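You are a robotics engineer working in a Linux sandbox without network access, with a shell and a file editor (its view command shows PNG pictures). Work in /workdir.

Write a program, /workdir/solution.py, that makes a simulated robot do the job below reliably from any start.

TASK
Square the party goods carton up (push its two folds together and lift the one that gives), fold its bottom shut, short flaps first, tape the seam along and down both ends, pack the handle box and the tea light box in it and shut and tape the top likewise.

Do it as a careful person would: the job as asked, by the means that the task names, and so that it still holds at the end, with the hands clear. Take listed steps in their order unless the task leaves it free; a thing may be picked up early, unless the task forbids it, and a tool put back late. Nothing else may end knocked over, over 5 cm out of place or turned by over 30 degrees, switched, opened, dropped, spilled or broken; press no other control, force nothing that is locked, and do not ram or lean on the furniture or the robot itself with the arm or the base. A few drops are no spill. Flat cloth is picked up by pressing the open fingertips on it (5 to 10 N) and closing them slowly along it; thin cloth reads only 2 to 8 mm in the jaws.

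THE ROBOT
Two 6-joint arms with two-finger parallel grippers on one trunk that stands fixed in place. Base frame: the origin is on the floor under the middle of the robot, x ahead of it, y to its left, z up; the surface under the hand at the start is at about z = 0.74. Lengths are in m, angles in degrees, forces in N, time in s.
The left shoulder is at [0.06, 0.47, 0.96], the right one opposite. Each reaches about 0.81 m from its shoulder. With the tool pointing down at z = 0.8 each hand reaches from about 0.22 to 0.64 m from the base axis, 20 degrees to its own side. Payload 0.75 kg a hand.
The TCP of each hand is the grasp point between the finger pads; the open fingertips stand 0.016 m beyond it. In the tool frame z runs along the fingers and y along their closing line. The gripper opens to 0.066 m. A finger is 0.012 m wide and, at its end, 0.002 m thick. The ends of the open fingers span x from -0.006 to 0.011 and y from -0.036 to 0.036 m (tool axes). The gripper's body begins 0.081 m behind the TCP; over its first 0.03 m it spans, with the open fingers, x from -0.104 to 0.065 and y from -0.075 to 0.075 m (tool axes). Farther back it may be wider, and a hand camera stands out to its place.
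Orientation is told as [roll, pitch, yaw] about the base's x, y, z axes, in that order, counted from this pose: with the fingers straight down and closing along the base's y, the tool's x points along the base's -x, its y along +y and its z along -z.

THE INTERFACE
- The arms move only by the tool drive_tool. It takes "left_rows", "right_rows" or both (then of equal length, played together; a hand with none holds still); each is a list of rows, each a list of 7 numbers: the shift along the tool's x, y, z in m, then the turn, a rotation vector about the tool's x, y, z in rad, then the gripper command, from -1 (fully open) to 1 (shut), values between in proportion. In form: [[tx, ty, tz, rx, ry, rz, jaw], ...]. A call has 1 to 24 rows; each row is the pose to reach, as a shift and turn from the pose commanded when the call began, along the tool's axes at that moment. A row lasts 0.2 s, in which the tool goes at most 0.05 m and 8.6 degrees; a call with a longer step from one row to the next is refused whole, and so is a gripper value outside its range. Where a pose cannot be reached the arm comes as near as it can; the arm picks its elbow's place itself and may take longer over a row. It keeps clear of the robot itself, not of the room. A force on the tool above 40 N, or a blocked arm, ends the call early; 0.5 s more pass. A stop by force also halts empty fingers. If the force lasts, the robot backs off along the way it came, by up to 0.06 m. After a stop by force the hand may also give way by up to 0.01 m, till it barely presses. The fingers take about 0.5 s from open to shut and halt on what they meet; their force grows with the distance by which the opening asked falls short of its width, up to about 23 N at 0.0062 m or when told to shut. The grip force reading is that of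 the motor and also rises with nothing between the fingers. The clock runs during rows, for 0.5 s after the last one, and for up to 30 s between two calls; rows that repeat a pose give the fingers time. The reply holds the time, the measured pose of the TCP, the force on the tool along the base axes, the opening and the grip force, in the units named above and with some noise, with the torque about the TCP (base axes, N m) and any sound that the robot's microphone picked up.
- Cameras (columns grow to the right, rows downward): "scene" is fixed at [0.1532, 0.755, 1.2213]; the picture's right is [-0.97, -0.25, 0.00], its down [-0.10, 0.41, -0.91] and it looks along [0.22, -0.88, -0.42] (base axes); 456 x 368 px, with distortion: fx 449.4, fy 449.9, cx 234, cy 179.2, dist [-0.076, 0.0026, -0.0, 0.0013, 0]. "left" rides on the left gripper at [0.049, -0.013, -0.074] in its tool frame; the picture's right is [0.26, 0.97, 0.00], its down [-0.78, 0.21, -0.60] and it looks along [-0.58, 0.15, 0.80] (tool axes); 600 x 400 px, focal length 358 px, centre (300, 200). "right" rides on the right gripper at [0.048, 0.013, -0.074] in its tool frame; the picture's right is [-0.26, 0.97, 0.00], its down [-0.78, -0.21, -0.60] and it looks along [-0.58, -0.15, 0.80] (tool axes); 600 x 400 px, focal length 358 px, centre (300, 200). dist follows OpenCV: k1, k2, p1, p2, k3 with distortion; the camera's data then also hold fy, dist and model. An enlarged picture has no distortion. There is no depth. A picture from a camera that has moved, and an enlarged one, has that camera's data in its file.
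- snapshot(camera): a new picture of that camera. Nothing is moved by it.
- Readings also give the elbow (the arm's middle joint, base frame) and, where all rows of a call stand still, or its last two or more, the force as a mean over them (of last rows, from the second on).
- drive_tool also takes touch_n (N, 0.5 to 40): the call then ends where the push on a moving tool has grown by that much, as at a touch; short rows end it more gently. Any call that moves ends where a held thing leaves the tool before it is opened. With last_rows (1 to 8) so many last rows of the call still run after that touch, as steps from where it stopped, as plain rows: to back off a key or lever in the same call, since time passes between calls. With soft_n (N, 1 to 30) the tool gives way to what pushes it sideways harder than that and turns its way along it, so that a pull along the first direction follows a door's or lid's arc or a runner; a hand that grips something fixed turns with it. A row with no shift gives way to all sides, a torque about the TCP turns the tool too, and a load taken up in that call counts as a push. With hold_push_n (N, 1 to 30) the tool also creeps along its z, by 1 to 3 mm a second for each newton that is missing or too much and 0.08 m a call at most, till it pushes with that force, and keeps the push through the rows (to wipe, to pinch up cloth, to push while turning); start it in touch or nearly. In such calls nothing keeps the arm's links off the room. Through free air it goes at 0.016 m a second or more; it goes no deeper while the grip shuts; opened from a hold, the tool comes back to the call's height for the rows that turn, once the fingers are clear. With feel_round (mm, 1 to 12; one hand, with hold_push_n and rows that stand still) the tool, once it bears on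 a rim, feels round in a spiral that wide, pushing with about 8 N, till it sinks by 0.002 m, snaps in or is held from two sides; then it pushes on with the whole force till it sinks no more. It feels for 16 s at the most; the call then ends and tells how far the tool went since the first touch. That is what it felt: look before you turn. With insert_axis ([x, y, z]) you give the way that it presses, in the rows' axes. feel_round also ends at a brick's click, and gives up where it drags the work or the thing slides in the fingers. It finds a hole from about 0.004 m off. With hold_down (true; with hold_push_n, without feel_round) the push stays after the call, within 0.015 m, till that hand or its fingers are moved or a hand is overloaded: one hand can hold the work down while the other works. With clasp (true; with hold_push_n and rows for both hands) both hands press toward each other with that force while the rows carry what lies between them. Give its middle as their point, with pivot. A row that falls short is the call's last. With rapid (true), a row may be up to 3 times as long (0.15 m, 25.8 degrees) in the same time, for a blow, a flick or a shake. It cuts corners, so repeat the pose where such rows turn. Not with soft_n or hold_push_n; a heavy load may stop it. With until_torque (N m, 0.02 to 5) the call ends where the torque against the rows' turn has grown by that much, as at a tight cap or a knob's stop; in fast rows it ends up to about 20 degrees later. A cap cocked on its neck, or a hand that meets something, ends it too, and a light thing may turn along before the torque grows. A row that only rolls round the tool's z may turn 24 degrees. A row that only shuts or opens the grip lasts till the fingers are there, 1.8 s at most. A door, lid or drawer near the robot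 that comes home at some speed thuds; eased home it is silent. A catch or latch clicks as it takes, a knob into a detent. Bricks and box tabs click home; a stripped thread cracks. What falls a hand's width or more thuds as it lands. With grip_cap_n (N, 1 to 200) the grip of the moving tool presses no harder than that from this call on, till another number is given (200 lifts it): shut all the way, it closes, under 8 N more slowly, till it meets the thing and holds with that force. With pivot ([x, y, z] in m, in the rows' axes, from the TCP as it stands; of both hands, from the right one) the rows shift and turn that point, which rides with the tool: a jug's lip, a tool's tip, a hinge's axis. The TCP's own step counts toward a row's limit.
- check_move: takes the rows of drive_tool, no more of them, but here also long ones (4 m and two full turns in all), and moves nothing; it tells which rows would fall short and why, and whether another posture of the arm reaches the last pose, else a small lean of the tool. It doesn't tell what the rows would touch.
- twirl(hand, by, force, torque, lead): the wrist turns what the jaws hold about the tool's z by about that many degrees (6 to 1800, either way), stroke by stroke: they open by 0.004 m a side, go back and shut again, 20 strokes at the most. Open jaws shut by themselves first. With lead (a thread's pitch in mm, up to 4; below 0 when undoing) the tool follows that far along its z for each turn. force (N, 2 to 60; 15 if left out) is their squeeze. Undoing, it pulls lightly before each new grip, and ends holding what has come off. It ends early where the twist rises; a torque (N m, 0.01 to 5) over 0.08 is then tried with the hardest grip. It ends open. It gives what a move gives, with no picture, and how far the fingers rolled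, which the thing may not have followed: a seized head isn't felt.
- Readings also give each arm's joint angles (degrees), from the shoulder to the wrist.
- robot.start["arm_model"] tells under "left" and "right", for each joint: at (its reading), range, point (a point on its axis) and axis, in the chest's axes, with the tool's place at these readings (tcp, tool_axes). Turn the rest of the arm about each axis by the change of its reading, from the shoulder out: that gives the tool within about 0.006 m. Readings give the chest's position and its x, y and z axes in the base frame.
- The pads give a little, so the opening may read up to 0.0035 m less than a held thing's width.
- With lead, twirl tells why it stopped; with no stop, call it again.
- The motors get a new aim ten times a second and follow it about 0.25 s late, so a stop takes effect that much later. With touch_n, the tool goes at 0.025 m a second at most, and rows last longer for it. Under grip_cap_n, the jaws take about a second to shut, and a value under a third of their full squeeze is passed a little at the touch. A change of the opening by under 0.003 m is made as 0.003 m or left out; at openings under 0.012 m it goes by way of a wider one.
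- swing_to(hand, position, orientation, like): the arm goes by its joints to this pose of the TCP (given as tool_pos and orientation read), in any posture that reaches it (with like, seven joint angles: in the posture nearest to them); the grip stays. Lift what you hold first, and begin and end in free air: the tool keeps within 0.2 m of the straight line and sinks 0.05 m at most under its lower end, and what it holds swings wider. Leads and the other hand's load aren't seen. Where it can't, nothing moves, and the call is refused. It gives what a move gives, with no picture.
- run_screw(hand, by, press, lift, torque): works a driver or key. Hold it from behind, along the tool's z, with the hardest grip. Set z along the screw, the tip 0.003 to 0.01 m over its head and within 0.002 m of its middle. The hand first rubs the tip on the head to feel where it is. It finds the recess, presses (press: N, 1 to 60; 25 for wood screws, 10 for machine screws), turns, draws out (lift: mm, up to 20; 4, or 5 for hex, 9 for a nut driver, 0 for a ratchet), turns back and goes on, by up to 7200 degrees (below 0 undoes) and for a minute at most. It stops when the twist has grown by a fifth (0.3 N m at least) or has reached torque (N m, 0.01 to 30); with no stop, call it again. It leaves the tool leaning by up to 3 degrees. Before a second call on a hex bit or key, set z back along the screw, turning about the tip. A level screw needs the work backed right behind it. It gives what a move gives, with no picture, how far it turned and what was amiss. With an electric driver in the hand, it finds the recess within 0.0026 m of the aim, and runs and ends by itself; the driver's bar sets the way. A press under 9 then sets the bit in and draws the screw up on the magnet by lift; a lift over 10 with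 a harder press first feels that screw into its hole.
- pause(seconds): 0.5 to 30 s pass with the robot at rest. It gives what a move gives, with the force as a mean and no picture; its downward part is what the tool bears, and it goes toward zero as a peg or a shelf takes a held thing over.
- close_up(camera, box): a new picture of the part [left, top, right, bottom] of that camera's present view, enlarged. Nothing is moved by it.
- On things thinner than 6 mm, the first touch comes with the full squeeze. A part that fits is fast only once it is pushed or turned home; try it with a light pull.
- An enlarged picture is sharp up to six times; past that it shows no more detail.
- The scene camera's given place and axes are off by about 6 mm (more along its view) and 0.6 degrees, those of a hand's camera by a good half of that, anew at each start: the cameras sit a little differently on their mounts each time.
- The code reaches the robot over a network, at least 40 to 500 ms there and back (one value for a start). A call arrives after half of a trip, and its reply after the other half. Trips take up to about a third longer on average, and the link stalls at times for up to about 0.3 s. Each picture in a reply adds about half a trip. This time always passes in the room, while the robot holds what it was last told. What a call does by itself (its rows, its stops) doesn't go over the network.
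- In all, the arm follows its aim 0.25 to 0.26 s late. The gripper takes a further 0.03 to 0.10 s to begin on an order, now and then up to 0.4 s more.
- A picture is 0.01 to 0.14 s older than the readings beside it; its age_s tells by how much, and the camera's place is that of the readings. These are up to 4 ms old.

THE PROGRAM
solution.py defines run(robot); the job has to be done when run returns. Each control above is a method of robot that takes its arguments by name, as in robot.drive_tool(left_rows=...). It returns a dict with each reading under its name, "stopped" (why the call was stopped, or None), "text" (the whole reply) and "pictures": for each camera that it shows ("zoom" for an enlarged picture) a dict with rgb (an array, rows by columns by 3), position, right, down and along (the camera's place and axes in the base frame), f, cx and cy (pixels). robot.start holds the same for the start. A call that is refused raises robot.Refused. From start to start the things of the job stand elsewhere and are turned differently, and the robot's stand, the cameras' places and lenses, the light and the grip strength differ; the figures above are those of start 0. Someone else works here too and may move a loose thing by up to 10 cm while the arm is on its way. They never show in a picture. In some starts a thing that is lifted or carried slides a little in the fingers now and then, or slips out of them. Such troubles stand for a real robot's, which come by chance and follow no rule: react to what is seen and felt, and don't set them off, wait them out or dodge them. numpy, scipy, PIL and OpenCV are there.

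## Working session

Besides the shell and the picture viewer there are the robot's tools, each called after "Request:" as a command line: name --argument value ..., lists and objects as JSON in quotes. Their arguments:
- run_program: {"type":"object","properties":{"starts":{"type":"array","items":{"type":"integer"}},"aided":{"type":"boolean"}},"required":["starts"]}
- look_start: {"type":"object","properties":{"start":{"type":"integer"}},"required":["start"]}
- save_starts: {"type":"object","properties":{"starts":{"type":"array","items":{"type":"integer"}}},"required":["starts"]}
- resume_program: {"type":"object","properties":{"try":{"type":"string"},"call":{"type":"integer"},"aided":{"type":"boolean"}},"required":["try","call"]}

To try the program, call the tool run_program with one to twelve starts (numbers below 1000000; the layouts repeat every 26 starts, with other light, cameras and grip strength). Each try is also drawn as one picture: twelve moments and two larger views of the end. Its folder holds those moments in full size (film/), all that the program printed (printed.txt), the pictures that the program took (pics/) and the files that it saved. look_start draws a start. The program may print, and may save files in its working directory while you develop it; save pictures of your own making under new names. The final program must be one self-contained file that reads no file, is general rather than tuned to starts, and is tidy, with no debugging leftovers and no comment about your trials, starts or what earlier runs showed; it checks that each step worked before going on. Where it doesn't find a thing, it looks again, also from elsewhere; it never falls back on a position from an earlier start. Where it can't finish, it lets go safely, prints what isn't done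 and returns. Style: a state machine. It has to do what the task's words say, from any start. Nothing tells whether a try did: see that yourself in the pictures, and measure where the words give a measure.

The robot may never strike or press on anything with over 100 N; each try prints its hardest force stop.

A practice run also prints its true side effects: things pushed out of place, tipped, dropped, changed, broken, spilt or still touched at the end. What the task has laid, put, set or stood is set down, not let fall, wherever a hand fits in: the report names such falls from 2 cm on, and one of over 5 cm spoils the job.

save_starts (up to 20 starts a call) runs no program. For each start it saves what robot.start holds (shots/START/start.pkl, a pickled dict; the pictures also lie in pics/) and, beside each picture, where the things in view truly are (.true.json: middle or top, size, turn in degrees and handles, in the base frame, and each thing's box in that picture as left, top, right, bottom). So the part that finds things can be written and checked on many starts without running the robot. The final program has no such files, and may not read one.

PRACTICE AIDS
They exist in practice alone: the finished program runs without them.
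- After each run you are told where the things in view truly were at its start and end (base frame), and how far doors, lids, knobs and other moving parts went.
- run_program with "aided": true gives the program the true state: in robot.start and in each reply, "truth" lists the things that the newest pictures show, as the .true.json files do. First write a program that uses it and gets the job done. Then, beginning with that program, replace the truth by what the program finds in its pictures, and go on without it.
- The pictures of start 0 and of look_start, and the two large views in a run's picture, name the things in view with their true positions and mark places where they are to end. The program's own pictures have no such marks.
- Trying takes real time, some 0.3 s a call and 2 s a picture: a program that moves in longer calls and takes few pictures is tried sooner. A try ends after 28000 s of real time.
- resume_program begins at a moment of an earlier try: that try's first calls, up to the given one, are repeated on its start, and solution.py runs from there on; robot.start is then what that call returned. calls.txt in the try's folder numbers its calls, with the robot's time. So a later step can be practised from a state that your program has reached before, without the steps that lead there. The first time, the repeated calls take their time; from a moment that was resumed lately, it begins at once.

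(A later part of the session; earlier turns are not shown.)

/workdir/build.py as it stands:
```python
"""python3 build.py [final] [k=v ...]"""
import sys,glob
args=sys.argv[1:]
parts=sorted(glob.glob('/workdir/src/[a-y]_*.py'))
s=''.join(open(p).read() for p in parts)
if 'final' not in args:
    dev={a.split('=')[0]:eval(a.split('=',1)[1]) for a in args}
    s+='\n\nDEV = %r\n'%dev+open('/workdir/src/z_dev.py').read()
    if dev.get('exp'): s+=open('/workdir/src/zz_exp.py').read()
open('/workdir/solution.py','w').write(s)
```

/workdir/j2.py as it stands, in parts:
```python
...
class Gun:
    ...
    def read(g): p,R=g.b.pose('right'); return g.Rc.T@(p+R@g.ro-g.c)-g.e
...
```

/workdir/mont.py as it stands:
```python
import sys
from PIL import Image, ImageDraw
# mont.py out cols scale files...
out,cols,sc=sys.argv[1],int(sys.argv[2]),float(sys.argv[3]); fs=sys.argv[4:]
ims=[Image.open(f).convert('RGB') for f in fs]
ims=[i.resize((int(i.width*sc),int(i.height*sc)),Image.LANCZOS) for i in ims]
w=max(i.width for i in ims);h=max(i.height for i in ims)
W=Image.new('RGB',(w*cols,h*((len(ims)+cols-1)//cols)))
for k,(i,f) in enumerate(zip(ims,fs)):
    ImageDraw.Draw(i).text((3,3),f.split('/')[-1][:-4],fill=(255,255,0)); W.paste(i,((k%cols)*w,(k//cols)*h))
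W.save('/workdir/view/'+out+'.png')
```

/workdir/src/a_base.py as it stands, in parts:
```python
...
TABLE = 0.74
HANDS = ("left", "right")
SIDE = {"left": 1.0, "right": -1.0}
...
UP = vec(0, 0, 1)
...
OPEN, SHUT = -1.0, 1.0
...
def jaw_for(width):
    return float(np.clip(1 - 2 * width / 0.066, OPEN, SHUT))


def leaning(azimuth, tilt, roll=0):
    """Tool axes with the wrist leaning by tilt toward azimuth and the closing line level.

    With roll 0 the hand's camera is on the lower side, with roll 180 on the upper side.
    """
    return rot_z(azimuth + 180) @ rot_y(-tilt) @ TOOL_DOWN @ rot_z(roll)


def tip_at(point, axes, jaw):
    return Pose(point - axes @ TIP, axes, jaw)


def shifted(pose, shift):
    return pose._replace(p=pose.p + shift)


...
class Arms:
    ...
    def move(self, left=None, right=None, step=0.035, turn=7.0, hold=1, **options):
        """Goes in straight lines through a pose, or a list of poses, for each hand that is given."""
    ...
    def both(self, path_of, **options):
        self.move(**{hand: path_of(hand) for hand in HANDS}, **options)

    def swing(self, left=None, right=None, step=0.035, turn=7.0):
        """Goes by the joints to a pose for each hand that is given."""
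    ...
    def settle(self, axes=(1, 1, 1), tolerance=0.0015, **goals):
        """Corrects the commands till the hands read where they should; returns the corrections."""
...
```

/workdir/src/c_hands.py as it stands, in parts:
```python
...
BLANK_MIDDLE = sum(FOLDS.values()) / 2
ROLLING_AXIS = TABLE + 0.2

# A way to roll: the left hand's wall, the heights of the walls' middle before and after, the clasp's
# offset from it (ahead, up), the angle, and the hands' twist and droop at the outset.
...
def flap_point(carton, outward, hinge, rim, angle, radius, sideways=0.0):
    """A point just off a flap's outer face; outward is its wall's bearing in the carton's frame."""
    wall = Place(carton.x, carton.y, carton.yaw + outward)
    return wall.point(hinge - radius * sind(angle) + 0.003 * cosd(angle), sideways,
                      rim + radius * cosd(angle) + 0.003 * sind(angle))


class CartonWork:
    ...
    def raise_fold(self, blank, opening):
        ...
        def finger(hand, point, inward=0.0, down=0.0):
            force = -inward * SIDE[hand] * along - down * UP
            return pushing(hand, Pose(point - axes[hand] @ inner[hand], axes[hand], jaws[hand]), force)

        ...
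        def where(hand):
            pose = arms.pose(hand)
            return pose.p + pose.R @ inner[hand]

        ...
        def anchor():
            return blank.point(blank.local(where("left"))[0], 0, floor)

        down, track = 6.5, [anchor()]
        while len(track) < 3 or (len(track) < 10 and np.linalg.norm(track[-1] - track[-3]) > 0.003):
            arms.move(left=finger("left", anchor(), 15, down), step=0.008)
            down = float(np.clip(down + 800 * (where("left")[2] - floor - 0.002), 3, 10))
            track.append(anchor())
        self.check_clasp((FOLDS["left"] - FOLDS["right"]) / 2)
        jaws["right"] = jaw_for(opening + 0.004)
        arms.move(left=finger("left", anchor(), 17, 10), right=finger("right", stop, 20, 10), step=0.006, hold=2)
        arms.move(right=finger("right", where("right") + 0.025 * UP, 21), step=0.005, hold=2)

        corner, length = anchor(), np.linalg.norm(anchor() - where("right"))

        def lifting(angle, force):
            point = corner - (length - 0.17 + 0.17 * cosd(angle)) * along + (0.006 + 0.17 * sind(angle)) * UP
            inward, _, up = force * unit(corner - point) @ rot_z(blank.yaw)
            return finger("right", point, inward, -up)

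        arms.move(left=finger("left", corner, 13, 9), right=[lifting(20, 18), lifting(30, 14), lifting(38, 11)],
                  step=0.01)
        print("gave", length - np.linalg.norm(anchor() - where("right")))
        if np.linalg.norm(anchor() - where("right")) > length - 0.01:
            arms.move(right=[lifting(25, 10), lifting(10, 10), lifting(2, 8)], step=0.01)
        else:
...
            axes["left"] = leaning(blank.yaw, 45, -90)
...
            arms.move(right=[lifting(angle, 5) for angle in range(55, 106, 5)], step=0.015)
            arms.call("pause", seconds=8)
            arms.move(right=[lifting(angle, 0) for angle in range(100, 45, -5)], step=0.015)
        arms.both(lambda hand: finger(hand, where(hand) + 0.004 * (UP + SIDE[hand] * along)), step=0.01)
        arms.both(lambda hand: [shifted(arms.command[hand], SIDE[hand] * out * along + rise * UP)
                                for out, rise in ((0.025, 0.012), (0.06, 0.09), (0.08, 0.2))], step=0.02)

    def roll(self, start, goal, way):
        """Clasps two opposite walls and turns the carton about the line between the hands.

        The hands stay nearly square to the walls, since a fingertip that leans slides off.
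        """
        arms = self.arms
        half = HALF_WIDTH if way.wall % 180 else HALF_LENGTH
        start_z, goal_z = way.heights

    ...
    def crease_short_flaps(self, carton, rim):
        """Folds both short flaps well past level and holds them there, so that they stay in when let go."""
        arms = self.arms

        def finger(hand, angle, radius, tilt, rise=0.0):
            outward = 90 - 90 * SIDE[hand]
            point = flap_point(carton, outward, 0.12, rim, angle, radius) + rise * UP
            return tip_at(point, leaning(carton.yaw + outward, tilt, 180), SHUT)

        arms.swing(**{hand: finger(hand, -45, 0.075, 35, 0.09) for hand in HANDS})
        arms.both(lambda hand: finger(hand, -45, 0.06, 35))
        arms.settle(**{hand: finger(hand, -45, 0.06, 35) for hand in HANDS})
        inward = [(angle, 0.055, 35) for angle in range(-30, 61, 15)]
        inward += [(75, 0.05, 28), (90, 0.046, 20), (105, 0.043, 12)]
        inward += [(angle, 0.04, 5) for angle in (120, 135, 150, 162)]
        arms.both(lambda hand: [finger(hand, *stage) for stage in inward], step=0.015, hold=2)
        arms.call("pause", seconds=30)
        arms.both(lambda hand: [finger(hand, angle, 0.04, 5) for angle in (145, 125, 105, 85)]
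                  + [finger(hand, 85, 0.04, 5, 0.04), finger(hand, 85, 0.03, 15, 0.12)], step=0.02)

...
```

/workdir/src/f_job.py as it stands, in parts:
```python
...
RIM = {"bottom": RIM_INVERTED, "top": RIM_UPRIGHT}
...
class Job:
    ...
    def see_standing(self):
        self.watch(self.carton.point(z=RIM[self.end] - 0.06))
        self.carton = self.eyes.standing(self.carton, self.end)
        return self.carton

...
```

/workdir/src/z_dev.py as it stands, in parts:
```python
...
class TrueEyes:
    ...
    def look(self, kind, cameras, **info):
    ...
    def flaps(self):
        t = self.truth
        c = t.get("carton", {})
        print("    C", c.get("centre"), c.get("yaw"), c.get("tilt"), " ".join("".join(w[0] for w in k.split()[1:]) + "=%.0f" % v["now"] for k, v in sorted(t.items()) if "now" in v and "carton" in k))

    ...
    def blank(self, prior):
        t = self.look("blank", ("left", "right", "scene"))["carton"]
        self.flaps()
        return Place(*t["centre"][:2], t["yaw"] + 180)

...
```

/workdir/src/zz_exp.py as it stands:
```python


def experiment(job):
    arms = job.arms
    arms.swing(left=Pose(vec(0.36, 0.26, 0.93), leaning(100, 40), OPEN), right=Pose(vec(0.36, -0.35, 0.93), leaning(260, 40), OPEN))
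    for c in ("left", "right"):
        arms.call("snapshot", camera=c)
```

View /workdir/view/a.png

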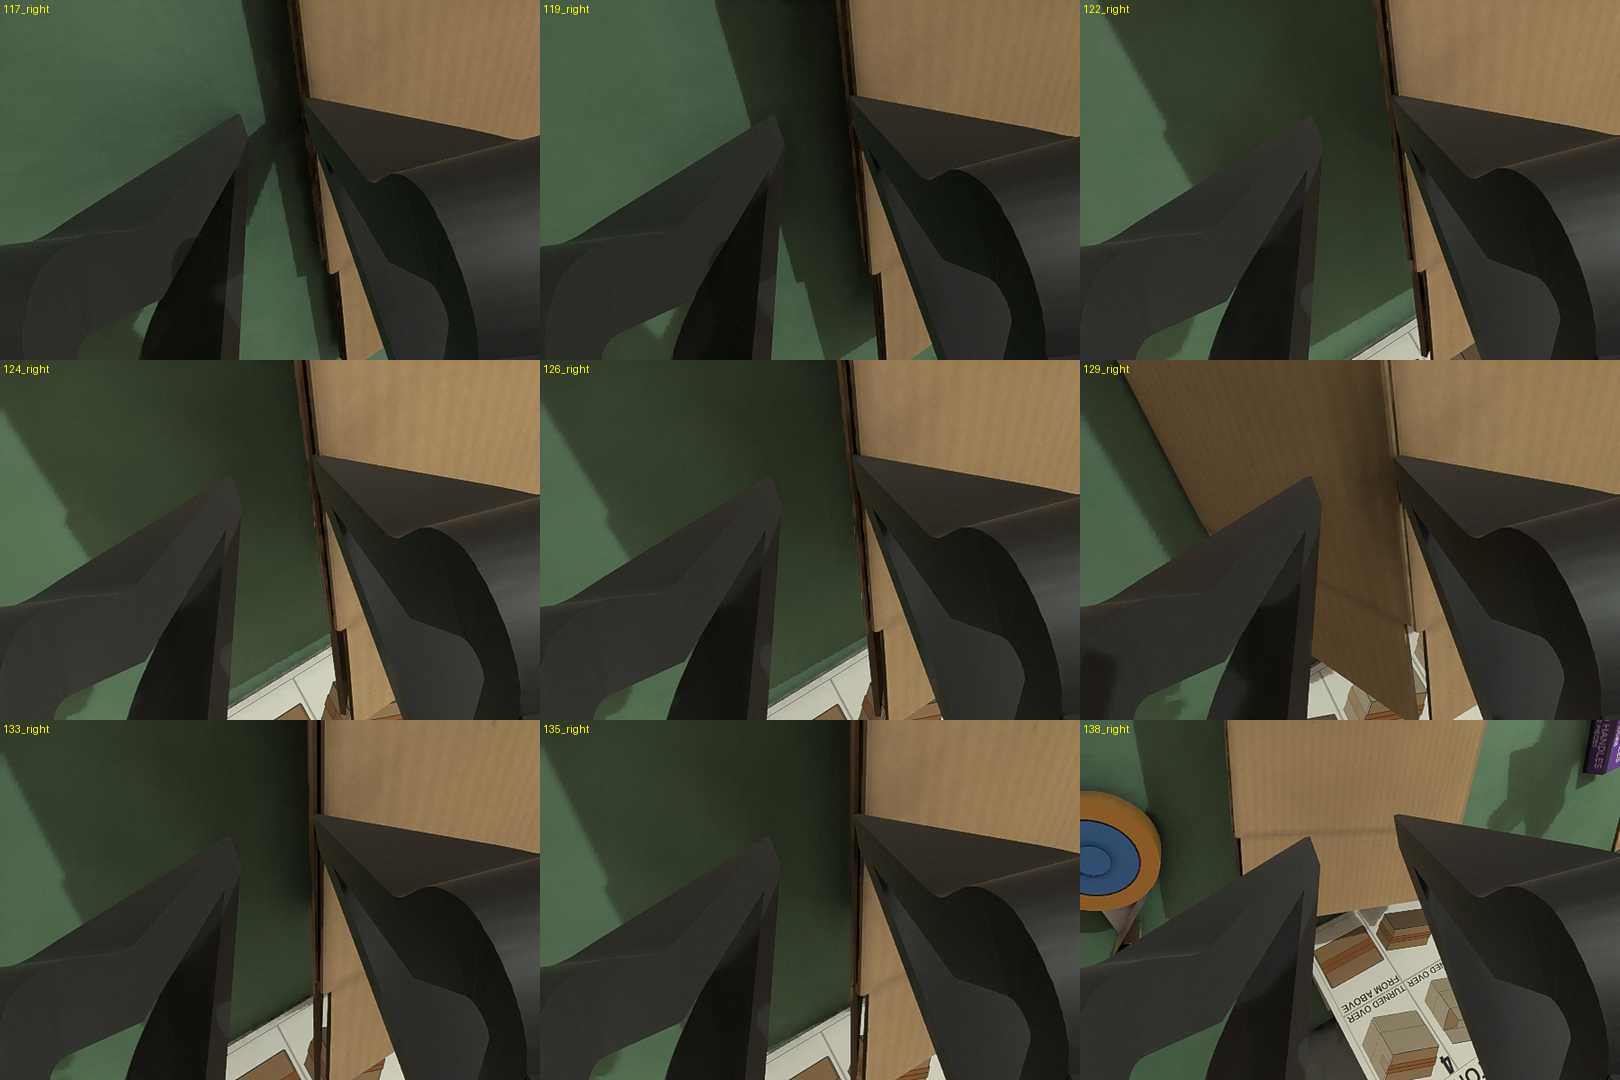

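```bash
cd /workdir && python3 - <<'E'
p='src/c_hands.py'
s=open(p).read()
old=s[s.index("            arms.move(right=[lifting(angle, 0) for angle in range(100, 45"):s.index("    def roll(self")]
new='''        arms.move(right=[finger("right", where("right") - distance * axes["right"][:, 2]) for distance in (0.01, 0.05)],
                  step=0.01)
        arms.move(left=finger("left", where("left") + 0.004 * (UP + along)), step=0.01)
        arms.both(lambda hand: [shifted(arms.command[hand], SIDE[hand] * out * along + rise * UP)
                                for out, rise in ((0.01, 0.03), (0.06, 0.09), (0.08, 0.2))], step=0.02)

'''
s=s.replace(old,new)
open(p,'w').write(s)
E
python3 build.py "resume=('069_start17',73)" "spy='scene'" states=3
```

```text
(no output)
```

Request:
resume_program --try "069_start17" --call 73 --aided true

```text
start 17: the program ran to its end; ended at 252 s after 83 calls; force stops 0; side effects: none; picture: runs/077_start17/film.png
truly, at the start (base frame, m): party goods carton middle [0.404, -0.048, 0.742], turned -80.0 degrees; handle box middle [0.32, 0.164, 0.759], turned 39.0 degrees; party goods carton inside top [0.35, -0.057, 0.828], turned -80.0 degrees; tea light box middle [0.522, 0.239, 0.758], turned -4.0 degrees; party goods carton back bottom flap middle [0.33, -0.233, 0.752], turned to 0.0 degrees (shut 90.0, open 0.0); party goods carton front bottom flap middle [0.302, -0.065, 0.742], turned to 0.0 degrees (shut 90.0, open 0.0); party goods carton left bottom flap middle [0.3, -0.03, 0.749], turned to 0.0 degrees (shut 90.0, open 0.0); party goods carton back wall middle [0.433, -0.216, 0.752], turned to 178.0 degrees (shut 90.0, open 0.0); party goods carton left wall middle [0.398, -0.014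, 0.749], turned to 2.0 degrees (shut 90.0, open 0.0); party goods carton back top flap middle [0.535, -0.198, 0.752], turned to 0.0 degrees (shut 90.0, open 0.0); party goods carton front top flap middle [0.507, -0.031, 0.742], turned to 0.0 degrees (shut 90.0, open 0.0); party goods carton left top flap middle [0.497, 0.003, 0.749], turned to 0.0 degrees (shut 90.0, open 0.0); blue tape gun middle [0.404, -0.501, 0.769], turned 10.0 degrees
truly, at the end (base frame, m): party goods carton middle [0.275, -0.064, 0.886], turned -38.0 degrees; handle box middle [0.55, 0.322, 0.759], turned 0.0 degrees; party goods carton inside top [0.328, 0.004, 0.941], turned -38.0 degrees; tea light box middle [0.366, 0.321, 0.758], turned 0.0 degrees; party goods carton right bottom flap middle [0.453, -0.119, 0.986], turned to 1.2 degrees (shut 90.0, open 0.0); party goods carton left bottom flap middle [0.264, 0.031, 0.986], turned to 1.2 degrees (shut 90.0, open 0.0); party goods carton front bottom flap middle [0.275, -0.064, 0.99], turned to -0.1 degrees (shut 90.0, open 0.0); party goods carton back bottom flap middle [0.443, -0.024, 0.99], turned to 0.2 degrees (shut 90.0, open 0.0); party goods carton right wall middle [0.454, -0.12, 0.886], turned to 51.0 degrees (shut 90.0, open 0.0); party goods carton left wall middle [0.264, 0.032, 0.886], turned to 51.0 degrees (shut 90.0, open 0.0); party goods carton back wall middle [0.443, -0.023, 0.886], turned to 129.0 degrees (shut 90.0, open 0.0); party goods carton right top flap middle [0.454, -0.121, 0.787], turned to -1.2 degrees (shut 90.0, open 0.0); party goods carton left top flap middle [0.264, 0.032, 0.787], turned to -0.1 degrees (shut 90.0, open 0.0); party goods carton front top flap middle [0.275, -0.064, 0.783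], turned to 0.2 degrees (shut 90.0, open 0.0); party goods carton back top flap middle [0.443, -0.023, 0.783], turned to -0.1 degrees (shut 90.0, open 0.0)
truly, parts that move: party goods carton back bottom flap turns from 90 (shut) to 0 (open) degrees: 0 at the start, -2.7 to 0.2 on the way, 0.2 at the end; party goods carton front bottom flap turns from 90 (shut) to 0 (open) degrees: 0 at the start, -1.5 to 1.3 on the way, -0.1 at the end; party goods carton left bottom flap turns from 90 (shut) to 0 (open) degrees: 0 at the start, 0 to 1.5 on the way, 1.2 at the end; party goods carton back wall turns from 90 (shut) to 0 (open) degrees: 178 at the start, 61.6 to 178 on the way, 129 at the end; party goods carton left wall turns from 90 (shut) to 0 (open) degrees: 2 at the start, 2 to 118.4 on the way, 51 at the end; party goods carton back top flap turns from 90 (shut) to 0 (open) degrees: 0 at the start, -0.6 to 3.3 on the way, -0.1 at the end; party goods carton front top flap turns from 90 (shut) to 0 (open) degrees: 0 at the start, 0 to 5 on the way, 0.2 at the end; party goods carton left top flap turns from 90 (shut) to 0 (open) degrees: 0 at the start, -0.1 to 0 on the way, -0.1 at the end
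== [74] square_up t=109
span 0.0123
gave 0.01444867817544454
== [111] stand_up t=160
    C [0.402, -0.044, 0.742] -90.0 0 bbf=0 btf=0 bw=120 fbf=0 ftf=0 lbf=0 ltf=0 lw=60 rbf=0 rtf=-0 rw=60
span -0.0026
span 0.008
== [134] fold_short_flaps t=192
    C [0.278, -0.034, 0.886] -89.0 90 bbf=0 btf=0 bw=120 fbf=1 ftf=0 lbf=0 ltf=0 lw=86 rbf=0 rtf=-0 rw=86
```

```bash
cd /workdir/runs/077_start17 && tail -n +14 trace.txt | cut -c1-170
```

```text
[101] raise_fold:441 l (387 117 736) d(6 4 3) F(1 6 2) w0  C [400 -62 806] -91.0 0 lw 47.2
[103] raise_fold:442 r (394 -101 901) d(10 -14 1) F(-5 -11 1) w23  C [400  -2 831] -90.0 3 lw 116.8
[106] raise_fold:444 r (396 -124 936) d(1 -1 -9) F(5 3 -4) w24  C [400   2 842] -89.0 5 lw 89.3
[108] raise_fold:446 l (387 118 737) d(-2 -4 -4) F(5 -4 -6) w0  C [400   2 842] -89.0 5 lw 89.0
[110] raise_fold:447 l (385 201 933) d(-3 -1 -7) F(0 0 -5) w0 r (394 -204 1145) d(-1 -1 -0) F(-5 -1 -5) w24  C [402 -86 818] -90.0 0 lw 60.5
[112] watch:871 l (284 281 1148) d(1 0 -3) F(-0 -0 -4) w66 r (284 -316 1151) d(2 -0 -0) F(6 3 2) w66  C [402 -86 818] -90.0 0 lw 60.5
[117] roll:474 l (382 115 1050) d(-2 -2 6) F(1 -0 4) w66 r (381 -289 1048) d(-3 0 4) F(1 0 2) w66  C [402 -86 818] -90.0 0 lw 60.5
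[119] roll:475 l (383 86 851) d(-1 -2 4) F(-5 3 5) w66 r (382 -259 852) d(-2 1 4) F(-4 -1 5) w66  C [402 -86 818] -90.0 0 lw 60.5
[121] roll:476 l (386 49 853) d(2 2 5) F(-5 6 5) w66 r (383 -221 852) d(-1 -1 4) F(-3 -3 4) w66  C [408 -64 819] -93.0 0 lw 62.1
[123] roll:477 l (401 44 858) d(52 34 5) F(-1 21 6) w66 r (369 -198 852) d(7 -15 4) F(-10 -18 6) w66  C [408 -67 825] -101.0 0 lw 73.3
[125] roll:480 l (406 78 921) d(31 30 -5) F(-7 24 1) w66 r (418 -176 931) d(36 -39 7) F(-4 -23 7) w66  C [379 -44 903] -89.0 86 lw 95.5
[127] roll:480 l (406 78 920) d(32 31 -6) F(-7 24 1) w66 r (418 -176 931) d(36 -39 7) F(-5 -24 6) w66  C [379 -44 903] -89.0 86 lw 95.6
[129] roll:485 l (405 78 906) d(30 31 -5) F(-7 23 2) w66 r (419 -175 921) d(37 -37 11) F(-3 -21 9) w66  C [378 -44 893] -90.0 90 lw 94.8
[131] roll:486 l (410 106 905) d(0 -3 -4) F(6 -3 -5) w66 r (412 -195 913) d(2 3 4) F(0 1 3) w66  C [365 -38 886] -89.0 90 lw 85.7
[133] roll:487 l (408 168 1097) d(-2 -1 -7) F(-1 -1 -5) w66 r (410 -260 1097) d(0 -1 -6) F(1 1 -4) w66  C [365 -38 886] -89.0 90 lw 85.7
[135] watch:871 l (290 253 1213) d(3 -1 -4) F(-1 1 -5) w66 r (290 -345 1211) d(2 -2 -6) F(1 -0 -5) w66  [('carton left wall', 85.7), ('carton right wall', 85.7)]
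[137] watch:871 l (290 253 1215) d(2 0 -1) F(-1 0 -6) w66 r (290 -345 1211) d(2 -2 -6) F(1 0 -4) w66  [('carton left wall', 85.7), ('carton right wall', 85.7)]
[142] crease_short_flaps:526 l (352 151 1108) d(-1 1 6) F(0 -1 4) w0 r (361 -222 1107) d(-0 -3 4) F(1 -0 3) w0  C [365 -38 886] -89.0 90 lw 85.7
[144] crease_short_flaps:526 l (360 143 1092) d(-1 1 5) F(1 -0 3) w0 r (367 -210 1091) d(-0 -2 4) F(1 -1 3) w0  C [365 -38 886] -89.0 90 lw 85.7
[146] crease_short_flaps:527 l (363 130 992) d(1 -2 6) F(1 -1 3) w0 r (369 -197 990) d(2 0 3) F(1 -1 4) w0  C [365 -38 886] -89.0 90 lw 85.7
[148] crease_short_flaps:528 l (360 132 985) d(-1 -2 5) F(2 -2 3) w0 r (368 -197 986) d(2 0 3) F(2 -0 3) w0  C [365 -38 886] -89.0 90 lw 85.7
[150] crease_short_flaps:528 l (361 133 985) d(-1 -2 3) F(-0 -0 2) w0 r (367 -197 985) d(2 0 2) F(1 0 3) w0  C [365 -38 886] -89.0 90 lw 85.7
[152] crease_short_flaps:532 l (371 61 932) d(8 -11 24) F(9 -13 18) w0 r (369 -127 927) d(2 10 18) F(3 5 17) w0  C [360 -24 886] -45.0 90 lw 32.9
[155] crease_short_flaps:534 l (364 57 1060) d(1 -1 -12) F(0 -1 -4) w0 r (366 -123 1062) d(-1 -0 -10) F(2 2 -4) w0  C [359 -44 886] -38.0 90 lw 51.0
```

```bash
cd /workdir && cat > src/zz_exp.py <<'E'


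def experiment(job):
    arms = job.arms
    carton, rim = job.see_standing(), RIM[job.end]
    def finger(hand, angle, radius, tilt, rise=0.0):
        outward = 90 - 90 * SIDE[hand]
        point = flap_point(carton, outward, 0.12, rim, angle, radius) + rise * UP
        return tip_at(point, leaning(carton.yaw + outward, tilt, 180), SHUT)
    arms.swing(**{hand: finger(hand, -45, 0.075, 35, 0.09) for hand in HANDS})
    arms.both(lambda hand: finger(hand, -45, 0.06, 35))
    arms.settle(**{hand: finger(hand, -45, 0.06, 35) for hand in HANDS})
    for angle in (-10, 0, 10, 20, 30, 40, 50, 60):
        arms.both(lambda hand: finger(hand, angle, 0.055, 35), step=0.015)
        job.eyes.look("x", ("left", "right", "scene")); print(angle, end=""); job.eyes.flaps()
E
python3 build.py "resume=('077_start17',134)" exp=1
```

```text
(no output)
```

Request:
resume_program --try "077_start17" --call 134 --aided true

```text
start 17: the program ran to its end; ended at 229 s after 42 calls; force stops 0; side effects: parcel left bottom is still touched; parcel right bottom is still touched; picture: runs/078_start17/film.png
truly, at the start (base frame, m): party goods carton middle [0.404, -0.048, 0.742], turned -80.0 degrees; handle box middle [0.32, 0.164, 0.759], turned 39.0 degrees; party goods carton inside top [0.35, -0.057, 0.828], turned -80.0 degrees; tea light box middle [0.522, 0.239, 0.758], turned -4.0 degrees; party goods carton back bottom flap middle [0.33, -0.233, 0.752], turned to 0.0 degrees (shut 90.0, open 0.0); party goods carton front bottom flap middle [0.302, -0.065, 0.742], turned to 0.0 degrees (shut 90.0, open 0.0); party goods carton left bottom flap middle [0.3, -0.03, 0.749], turned to 0.0 degrees (shut 90.0, open 0.0); party goods carton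 back wall middle [0.433, -0.216, 0.752], turned to 178.0 degrees (shut 90.0, open 0.0); party goods carton left wall middle [0.398, -0.014, 0.749], turned to 2.0 degrees (shut 90.0, open 0.0); party goods carton back top flap middle [0.535, -0.198, 0.752], turned to 0.0 degrees (shut 90.0, open 0.0); party goods carton front top flap middle [0.507, -0.031, 0.742], turned to 0.0 degrees (shut 90.0, open 0.0); party goods carton left top flap middle [0.497, 0.003, 0.749], turned to 0.0 degrees (shut 90.0, open 0.0); blue tape gun middle [0.404, -0.501, 0.769], turned 10.0 degrees
truly, at the end (base frame, m): party goods carton middle [0.284, -0.011, 0.886], turned -50.0 degrees; handle box middle [0.55, 0.322, 0.759], turned 0.0 degrees; party goods carton inside top [0.351, 0.045, 0.941], turned -50.0 degrees; tea light box middle [0.366, 0.321, 0.758], turned 0.0 degrees; party goods carton left bottom flap middle [0.291, 0.06, 0.986], turned to 3.0 degrees (shut 90.0, open 0.0); party goods carton right bottom flap middle [0.445, -0.124, 0.986], turned to 2.0 degrees (shut 90.0, open 0.0); party goods carton front bottom flap middle [0.284, -0.011, 0.99], turned to -1.2 degrees (shut 90.0, open 0.0); party goods carton back bottom flap middle [0.452, -0.053, 0.99], turned to -0.8 degrees (shut 90.0, open 0.0); party goods carton right wall middle [0.444, -0.126, 0.886], turned to 34.9 degrees (shut 90.0, open 0.0); party goods carton left wall middle [0.292, 0.062, 0.886], turned to 34.9 degrees (shut 90.0, open 0.0); party goods carton back wall middle [0.451, -0.053, 0.886], turned to 145.1 degrees (shut 90.0, open 0.0); party goods carton right top flap middle [0.444, -0.126, 0.787], turned to -0.2 degrees (shut 90.0, open 0.0); party goods carton back top flap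 middle [0.452, -0.053, 0.783], turned to -0.6 degrees (shut 90.0, open 0.0); party goods carton front top flap middle [0.285, -0.01, 0.783], turned to 0.7 degrees (shut 90.0, open 0.0); carton leaflet middle [0.764, -0.135, 0.873], turned -90.0 degrees; blue tape gun middle [0.404, -0.501, 0.769], turned 10.0 degrees
truly, parts that move: party goods carton back bottom flap turns from 90 (shut) to 0 (open) degrees: 0 at the start, -0.8 to 0.2 on the way, -0.8 at the end; party goods carton front bottom flap turns from 90 (shut) to 0 (open) degrees: 0 at the start, -1.2 to 1.3 on the way, -1.2 at the end; party goods carton left bottom flap turns from 90 (shut) to 0 (open) degrees: 0 at the start, 0 to 4.7 on the way, 3 at the end; party goods carton back wall turns from 90 (shut) to 0 (open) degrees: 178 at the start, 61.6 to 178 on the way, 145.1 at the end; party goods carton left wall turns from 90 (shut) to 0 (open) degrees: 2 at the start, 2 to 118.4 on the way, 34.9 at the end; party goods carton back top flap turns from 90 (shut) to 0 (open) degrees: 0 at the start, -0.6 to 0.1 on the way, -0.6 at the end; party goods carton front top flap turns from 90 (shut) to 0 (open) degrees: 0 at the start, 0 to 5 on the way, 0.7 at the end; party goods carton left top flap turns from 90 (shut) to 0 (open) degrees: 0 at the start, 0 to 0 on the way, 0 at the end
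    C [0.278, -0.034, 0.886] -89.0 90 bbf=0 btf=0 bw=120 fbf=1 ftf=0 lbf=0 ltf=0 lw=86 rbf=0 rtf=-0 rw=86
-10    C [0.278, -0.032, 0.886] -88.0 90 bbf=0 btf=-1 bw=95 fbf=1 ftf=1 lbf=0 ltf=0 lw=85 rbf=0 rtf=-0 rw=85
0    C [0.28, -0.022, 0.886] -88.0 90 bbf=0 btf=-1 bw=99 fbf=1 ftf=1 lbf=2 ltf=0 lw=81 rbf=2 rtf=-0 rw=81
10    C [0.289, -0.019, 0.886] -76.0 90 bbf=0 btf=-1 bw=113 fbf=0 ftf=1 lbf=5 ltf=0 lw=67 rbf=4 rtf=-0 rw=67
20    C [0.287, -0.016, 0.886] -68.0 90 bbf=0 btf=-1 bw=123 fbf=-1 ftf=1 lbf=5 ltf=0 lw=57 rbf=4 rtf=-0 rw=57
30    C [0.284, -0.014, 0.886] -62.0 90 bbf=-0 btf=-1 bw=131 fbf=-1 ftf=1 lbf=4 ltf=0 lw=49 rbf=3 rtf=-0 rw=49
40    C [0.282, -0.013, 0.886] -57.0 90 bbf=-1 btf=-1 bw=136 fbf=-1 ftf=1 lbf=4 ltf=0 lw=44 rbf=3 rtf=-0 rw=44
50    C [0.285, -0.011, 0.886] -53.0 90 bbf=-1 btf=-1 bw=142 fbf=-1 ftf=1 lbf=3 ltf=0 lw=38 rbf=3 rtf=-0 rw=38
60    C [0.284, -0.011, 0.886] -50.0 90 bbf=-1 btf=-1 bw=145 fbf=-1 ftf=1 lbf=3 ltf=0 lw=35 rbf=2 rtf=-0 rw=35
```

```bash
cd /workdir/runs/078_start17/pics && tail -n 9 ../trace.txt | cut -c1-170; python3 ../../../mont.py a 3 1.2 $(ls *scene.png | tail -8 | sed -n '2p;4p;5p;6p;7p;8p')
```

```text
[144] experiment:1205 l (361 132 986) d(-0 -2 6) F(1 -1 4) w0 r (368 -196 987) d(2 -0 3) F(0 -0 2) w0  
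[145] experiment:1207 l (360 101 1001) d(-2 1 2) F(-6 5 -3) w0 r (366 -166 1000) d(-2 -1 0) F(-6 -3 -2) w0  
[149] experiment:1207 l (362 94 1003) d(-1 3 2) F(-7 5 -3) w0 r (365 -159 1001) d(-2 -4 -0) F(-5 -4 -2) w0  
[153] experiment:1207 l (361 84 1002) d(-1 4 1) F(-6 7 -3) w0 r (365 -150 1001) d(-2 -4 0) F(-6 -5 -2) w0  
[157] experiment:1207 l (362 76 1000) d(-1 4 1) F(-5 8 -1) w0 r (365 -139 999) d(-1 -3 0) F(-6 -5 -1) w0  
[161] experiment:1207 l (363 66 996) d(-0 4 1) F(-5 7 -2) w0 r (365 -131 995) d(-2 -3 -0) F(-6 -6 -1) w0  
[165] experiment:1207 l (363 58 991) d(-0 4 1) F(-6 7 -1) w0 r (364 -124 991) d(-2 -4 1) F(-6 -6 -1) w0  
[169] experiment:1207 l (366 52 985) d(2 4 2) F(-4 7 -0) w0 r (364 -116 984) d(-2 -4 1) F(-5 -6 -2) w0  
[173] experiment:1207 l (365 46 977) d(2 4 1) F(-4 6 0) w0 r (366 -109 977) d(-1 -3 1) F(-4 -5 1) w0  
```

View /workdir/view/a.png

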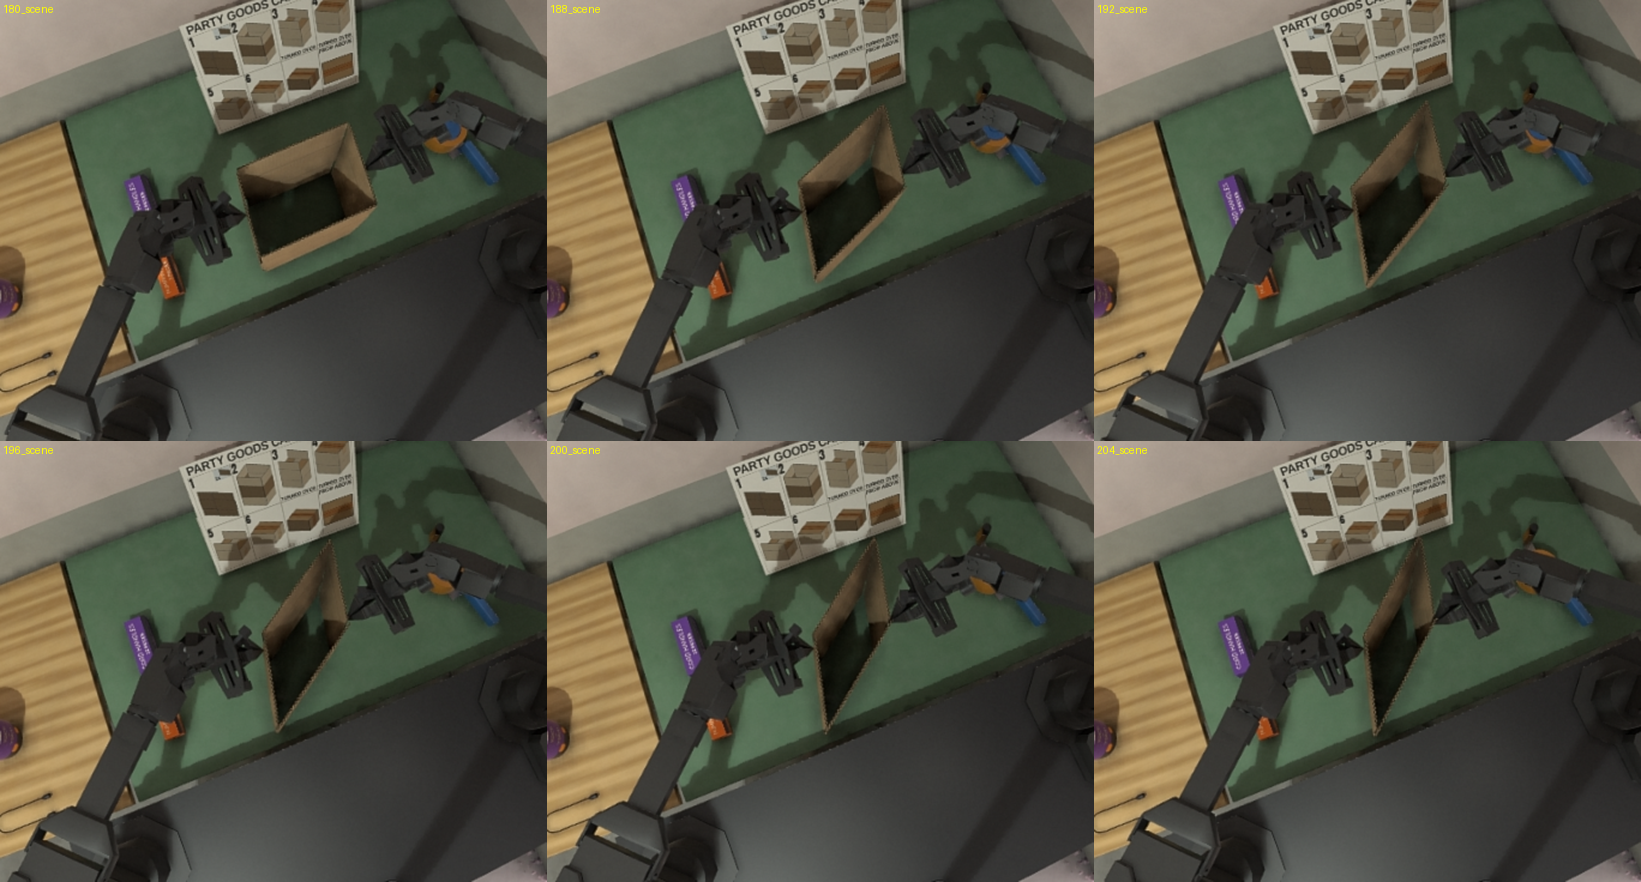

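```bash
cd /workdir && python3 - <<'E'
p='src/c_hands.py'
s=open(p).read()
old=s[s.index("        print(\"gave\""):s.index("    def roll(self")]
new='''        print("gave", length - np.linalg.norm(anchor() - where("right")))
        gave = np.linalg.norm(anchor() - where("right")) < length - 0.008
        if gave:
            arms.move(left=finger("left", corner, 9, 8), right=lifting(50, 7), step=0.01)
            axes["left"] = leaning(blank.yaw, 45, -90)
            arms.move(left=finger("left", corner, 5, 6), step=0.01)
            arms.move(right=[lifting(angle, 5) for angle in range(55, 111, 5)], step=0.015)
        else:
            arms.move(right=[lifting(25, 10), lifting(10, 10), lifting(2, 8)], step=0.01)
        arms.move(left=[finger("left", corner + share * (0.55 * along + UP)) for share in (0.005, 0.03, 0.25)],
                  step=0.02)
        if gave:
            arms.move(right=[lifting(angle, 0) for angle in range(115, OVERBEND + 1, 4)], step=0.012, hold=2)
            arms.move(right=[lifting(angle, 0) for angle in range(OVERBEND, 110, -4)], step=0.012)
        arms.move(right=[finger("right", where("right") - distance * axes["right"][:, 2])
                         for distance in (0.01, 0.05, 0.15)], step=0.012)

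'''
s=s.replace(old,new).replace("ROLLING_AXIS = TABLE + 0.2\n","ROLLING_AXIS = TABLE + 0.2\nOVERBEND = 147\n")
s=s.replace("inward = [(angle, 0.055, 35) for angle in range(-30, 61, 15)]","inward = [(angle, 0.066, 35) for angle in range(-30, 31, 15)] + [(45, 0.06, 35), (60, 0.055, 35)]")
s=s.replace("finger(hand, -45, 0.06, 35)","finger(hand, -45, 0.066, 35)")
open(p,'w').write(s)
E
python3 build.py "resume=('069_start17',73)" "spy='scene'" states=3
```

```text
(no output)
```

Request:
resume_program --try "069_start17" --call 73 --aided true

```text
start 17: the program ran to its end; ended at 138 s after 27 calls; force stops 1, the hardest at 40 N; side effects: parcel is still touched; parcel right is still touched; parcel back is still touched; parcel left is still touched; picture: runs/079_start17/film.png
truly, at the start (base frame, m): party goods carton middle [0.404, -0.048, 0.742], turned -80.0 degrees; handle box middle [0.32, 0.164, 0.759], turned 39.0 degrees; party goods carton inside top [0.35, -0.057, 0.828], turned -80.0 degrees; tea light box middle [0.522, 0.239, 0.758], turned -4.0 degrees; party goods carton back bottom flap middle [0.33, -0.233, 0.752], turned to 0.0 degrees (shut 90.0, open 0.0); party goods carton front bottom flap middle [0.302, -0.065, 0.742], turned to 0.0 degrees (shut 90.0, open 0.0); party goods carton left bottom flap middle [0.3, -0.03, 0.749], turned to 0.0 degrees (shut 90.0, open 0.0); party goods carton back wall middle [0.433, -0.216, 0.752], turned to 178.0 degrees (shut 90.0, open 0.0); party goods carton left wall middle [0.398, -0.014, 0.749], turned to 2.0 degrees (shut 90.0, open 0.0); party goods carton back top flap middle [0.535, -0.198, 0.752], turned to 0.0 degrees (shut 90.0, open 0.0); party goods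 carton front top flap middle [0.507, -0.031, 0.742], turned to 0.0 degrees (shut 90.0, open 0.0); party goods carton left top flap middle [0.497, 0.003, 0.749], turned to 0.0 degrees (shut 90.0, open 0.0); blue tape gun middle [0.404, -0.501, 0.769], turned 10.0 degrees
truly, at the end (base frame, m): party goods carton middle [0.4, -0.003, 0.746], turned -91.0 degrees; handle box middle [0.55, 0.322, 0.759], turned 0.0 degrees; party goods carton inside top [0.345, 0.0, 0.832], turned -91.0 degrees; tea light box middle [0.366, 0.321, 0.758], turned 0.0 degrees; party goods carton left wall middle [0.4, 0.044, 0.788], turned to 27.9 degrees (shut 90.0, open 0.0); party goods carton right wall middle [0.397, -0.198, 0.792], turned to 27.9 degrees (shut 90.0, open 0.0); party goods carton left bottom flap middle [0.3, 0.045, 0.787], turned to 0.0 degrees (shut 90.0, open 0.0); party goods carton back wall middle [0.397, -0.151, 0.834], turned to 152.1 degrees (shut 90.0, open 0.0); party goods carton left top flap middle [0.5, 0.042, 0.789], turned to 0.0 degrees (shut 90.0, open 0.0); party goods carton right top flap middle [0.497, -0.199, 0.792], turned to -0.0 degrees (shut 90.0, open 0.0); party goods carton front bottom flap middle [0.296, -0.002, 0.745], turned to 0.4 degrees (shut 90.0, open 0.0); party goods carton front top flap middle [0.504, -0.005, 0.747], turned to 0.1 degrees (shut 90.0, open 0.0); party goods carton back bottom flap middle [0.293, -0.149, 0.833], turned to 0.0 degrees (shut 90.0, open 0.0); party goods carton back top flap middle [0.501, -0.152, 0.835], turned to 0.0 degrees (shut 90.0, open 0.0); blue tape gun middle [0.404, -0.501, 0.769], turned 10.0 degrees; carton leaflet middle [0.764, -0.135, 0.873], turned -90.0 degrees
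truly, parts that move: party goods carton back bottom flap turns from 90 (shut) to 0 (open) degrees: 0 at the start, 0 to 0 on the way, 0 at the end; party goods carton front bottom flap turns from 90 (shut) to 0 (open) degrees: 0 at the start, 0 to 0.4 on the way, 0.4 at the end; party goods carton left bottom flap turns from 90 (shut) to 0 (open) degrees: 0 at the start, 0 to 0 on the way, 0 at the end; party goods carton back wall turns from 90 (shut) to 0 (open) degrees: 178 at the start, 151.7 to 178 on the way, 152.1 at the end; party goods carton left wall turns from 90 (shut) to 0 (open) degrees: 2 at the start, 2 to 28.3 on the way, 27.9 at the end; party goods carton back top flap turns from 90 (shut) to 0 (open) degrees: 0 at the start, 0 to 0 on the way, 0 at the end; party goods carton front top flap turns from 90 (shut) to 0 (open) degrees: 0 at the start, 0 to 0.1 on the way, 0.1 at the end; party goods carton left top flap turns from 90 (shut) to 0 (open) degrees: 0 at the start, 0 to 0 on the way, 0 at the end
== [74] square_up t=109
span 0.0124
TROUBLE stopped in row 10 (left hand): the force on the tool passed its limit at 40 N (the readings are from after the stop) [('square_up', 934), ('raise_fold', 434), ('move', 275), ('_traced', 1142)]
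left [0.3888 0.1265 0.7514] [36.7, 37.3, 0.0, 104.8, 51.2, 30.6, -7.9] [-1.0, 0.8, 3.0]
right [ 0.3965 -0.2904  0.8476] [13.7, 14.9, 0.0, 120.2, 41.6, 45.6, -13.4] [0.7, -3.2, 3.1]
```

```bash
cd /workdir/runs/079_start17 && tail -n +14 trace.txt | cut -c1-170
```

```text
(no output)
```

```bash
cd /workdir/runs/079_start17 && cat trace.txt | cut -c1-170
```

```text
[75] raise_fold:405 l (390 147 875) d(-0 -3 5) F(2 -1 3) w0 r (389 -304 878) d(-1 1 3) F(-2 0 2) w20  C [390 -73 747] -90.0 0 lw 2.0
[77] raise_fold:406 l (392 146 766) d(2 -4 6) F(1 -0 4) w0 r (394 -302 769) d(4 2 4) F(1 -0 4) w20  C [390 -73 747] -90.0 0 lw 2.0
[79] raise_fold:410 l (386 150 738) d(1 -4 5) F(-0 0 3) w0 r (391 -302 749) d(5 4 7) F(-2 -4 12) w19  C [390 -73 747] -90.0 0 lw 2.0
[81] raise_fold:410 l (386 150 738) d(1 -4 7) F(-2 2 8) w0  C [390 -73 747] -90.0 0 lw 2.0
[83] raise_fold:410 l (386 150 738) d(1 -4 10) F(-7 9 17) w0  C [390 -73 747] -90.0 0 lw 2.0
[85] raise_fold:412 r (391 -303 749) d(6 2 7) F(-1 -3 11) w19  C [390 -73 747] -90.0 0 lw 2.0
[87] raise_fold:419 l (369 129 738) d(-3 -0 1) F(-4 3 3) w0  C [390 -78 747] -90.0 0 lw 2.0
[89] raise_fold:419 l (377 120 739) d(6 12 1) F(-8 13 5) w0  C [392 -86 747] -90.0 0 lw 2.0
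[91] raise_fold:419 l (382 118 740) d(11 19 1) F(-10 20 11) w0  C [394 -88 747] -91.0 0 lw 2.0
[93] raise_fold:419 l (384 117 740) d(13 20 1) F(-9 22 11) w0  C [396 -88 747] -91.0 0 lw 2.0
[95] raise_fold:424 l (385 118 739) d(19 22 5) F(-8 22 17) w0 r (392 -305 749) d(17 -28 3) F(-2 -20 12) w17  C [396 -88 747] -91.0 0 lw 2.2
[97] raise_fold:425 r (392 -303 769) d(12 -28 -7) F(4 -15 -6) w21  C [397 -87 758] -91.0 0 lw 9.3
[99] raise_fold:434 l (386 119 737) d(15 17 4) F(-1 1 3) w0 r (393 -282 834) d(12 -28 -9) F(1 -3 3) w23 stopped in row 10 (left hand): the force on the tool passed its li
```

```bash
cd /workdir && python3 - <<'E'
p='src/c_hands.py'
s=open(p).read()
old=s[s.index("        jaws[\"right\"] = jaw_for(opening + 0.004)"):s.index("        def lifting(angle, force):")]
new='''        jaws["right"] = jaw_for(opening + 0.004)
        corner = where("left")
        arms.move(left=finger("left", corner, 15, 9), right=finger("right", stop, 20, 10), step=0.006, hold=2)
        arms.move(right=finger("right", where("right") + 0.025 * UP, 21), step=0.005, hold=2)
        corner, length = where("left"), np.linalg.norm(where("left") - where("right"))

'''
s=s.replace(old,new).replace('finger("left", corner, 13, 9)','finger("left", corner, 11, 8)')
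s=s.replace('print("gave", length - np.linalg.norm(anchor() - where("right")))','print("gave", length - np.linalg.norm(where("left") - where("right")))').replace('gave = np.linalg.norm(anchor() - where("right"))','gave = np.linalg.norm(where("left") - where("right"))')
open(p,'w').write(s)
E
python3 build.py "resume=('069_start17',73)" "spy='scene'" states=3
```

```text
(no output)
```

Request:
resume_program --try "069_start17" --call 73 --aided true

```text
start 17: the program ran to its end; ended at 253 s after 86 calls; force stops 0; side effects: none; picture: runs/080_start17/film.png
truly, at the start (base frame, m): party goods carton middle [0.404, -0.048, 0.742], turned -80.0 degrees; handle box middle [0.32, 0.164, 0.759], turned 39.0 degrees; party goods carton inside top [0.35, -0.057, 0.828], turned -80.0 degrees; tea light box middle [0.522, 0.239, 0.758], turned -4.0 degrees; party goods carton back bottom flap middle [0.33, -0.233, 0.752], turned to 0.0 degrees (shut 90.0, open 0.0); party goods carton front bottom flap middle [0.302, -0.065, 0.742], turned to 0.0 degrees (shut 90.0, open 0.0); party goods carton left bottom flap middle [0.3, -0.03, 0.749], turned to 0.0 degrees (shut 90.0, open 0.0); party goods carton back wall middle [0.433, -0.216, 0.752], turned to 178.0 degrees (shut 90.0, open 0.0); party goods carton left wall middle [0.398, -0.014, 0.749], turned to 2.0 degrees (shut 90.0, open 0.0); party goods carton back top flap middle [0.535, -0.198, 0.752], turned to 0.0 degrees (shut 90.0, open 0.0); party goods carton front top flap middle [0.507, -0.031, 0.742], turned to 0.0 degrees (shut 90.0, open 0.0); party goods carton left top flap middle [0.497, 0.003, 0.749], turned to 0.0 degrees (shut 90.0, open 0.0); blue tape gun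 middle [0.404, -0.501, 0.769], turned 10.0 degrees
truly, at the end (base frame, m): party goods carton middle [0.283, -0.039, 0.886], turned -94.0 degrees; handle box middle [0.55, 0.322, 0.759], turned 0.0 degrees; party goods carton inside top [0.37, -0.044, 0.941], turned -94.0 degrees; tea light box middle [0.366, 0.321, 0.758], turned 0.0 degrees; party goods carton left bottom flap middle [0.375, 0.033, 0.941], turned to 92.7 degrees (shut 90.0, open 0.0); party goods carton right bottom flap middle [0.365, -0.124, 0.941], turned to 92.8 degrees (shut 90.0, open 0.0); party goods carton back bottom flap middle [0.456, -0.052, 0.99], turned to 0.3 degrees (shut 90.0, open 0.0); party goods carton front bottom flap middle [0.284, -0.039, 0.99], turned to 0.8 degrees (shut 90.0, open 0.0); party goods carton left wall middle [0.378, 0.076, 0.886], turned to 89.2 degrees (shut 90.0, open 0.0); party goods carton right wall middle [0.362, -0.167, 0.886], turned to 89.2 degrees (shut 90.0, open 0.0); party goods carton back wall middle [0.457, -0.052, 0.886], turned to 90.8 degrees (shut 90.0, open 0.0); party goods carton left top flap middle [0.378, 0.076, 0.787], turned to -0.1 degrees (shut 90.0, open 0.0); party goods carton right top flap middle [0.362, -0.167, 0.787], turned to -0.2 degrees (shut 90.0, open 0.0); party goods carton front top flap middle [0.285, -0.039, 0.783], turned to 1.8 degrees (shut 90.0, open 0.0); party goods carton back top flap middle [0.456, -0.052, 0.783], turned to 0.6 degrees (shut 90.0, open 0.0)
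truly, parts that move: party goods carton back bottom flap turns from 90 (shut) to 0 (open) degrees: 0 at the start, 0 to 0.3 on the way, 0.3 at the end; party goods carton front bottom flap turns from 90 (shut) to 0 (open) degrees: 0 at the start, 0 to 2.2 on the way, 0.8 at the end; party goods carton left bottom flap turns from 90 (shut) to 0 (open) degrees: 0 at the start, -0.1 to 151.7 on the way, 92.7 at the end; party goods carton back wall turns from 90 (shut) to 0 (open) degrees: 178 at the start, 45 to 178 on the way, 90.8 at the end; party goods carton left wall turns from 90 (shut) to 0 (open) degrees: 2 at the start, 2 to 135 on the way, 89.2 at the end; party goods carton back top flap turns from 90 (shut) to 0 (open) degrees: 0 at the start, -1.3 to 0.6 on the way, 0.6 at the end; party goods carton front top flap turns from 90 (shut) to 0 (open) degrees: 0 at the start, -0.1 to 11.2 on the way, 1.8 at the end; party goods carton left top flap turns from 90 (shut) to 0 (open) degrees: 0 at the start, -0.1 to 0 on the way, -0.1 at the end
== [74] square_up t=109
span 0.0124
gave 0.016034285292433503
== [114] stand_up t=160
    C [0.388, -0.04, 0.742] -90.0 0 bbf=0 btf=0 bw=104 fbf=0 ftf=0 lbf=0 ltf=0 lw=76 rbf=-0 rtf=-0 rw=76
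span 0.0021
span 0.0059
== [137] fold_short_flaps t=192
    C [0.284, -0.04, 0.886] -94.0 90 bbf=0 btf=0 bw=104 fbf=1 ftf=0 lbf=0 ltf=0 lw=95 rbf=0 rtf=-0 rw=95
```

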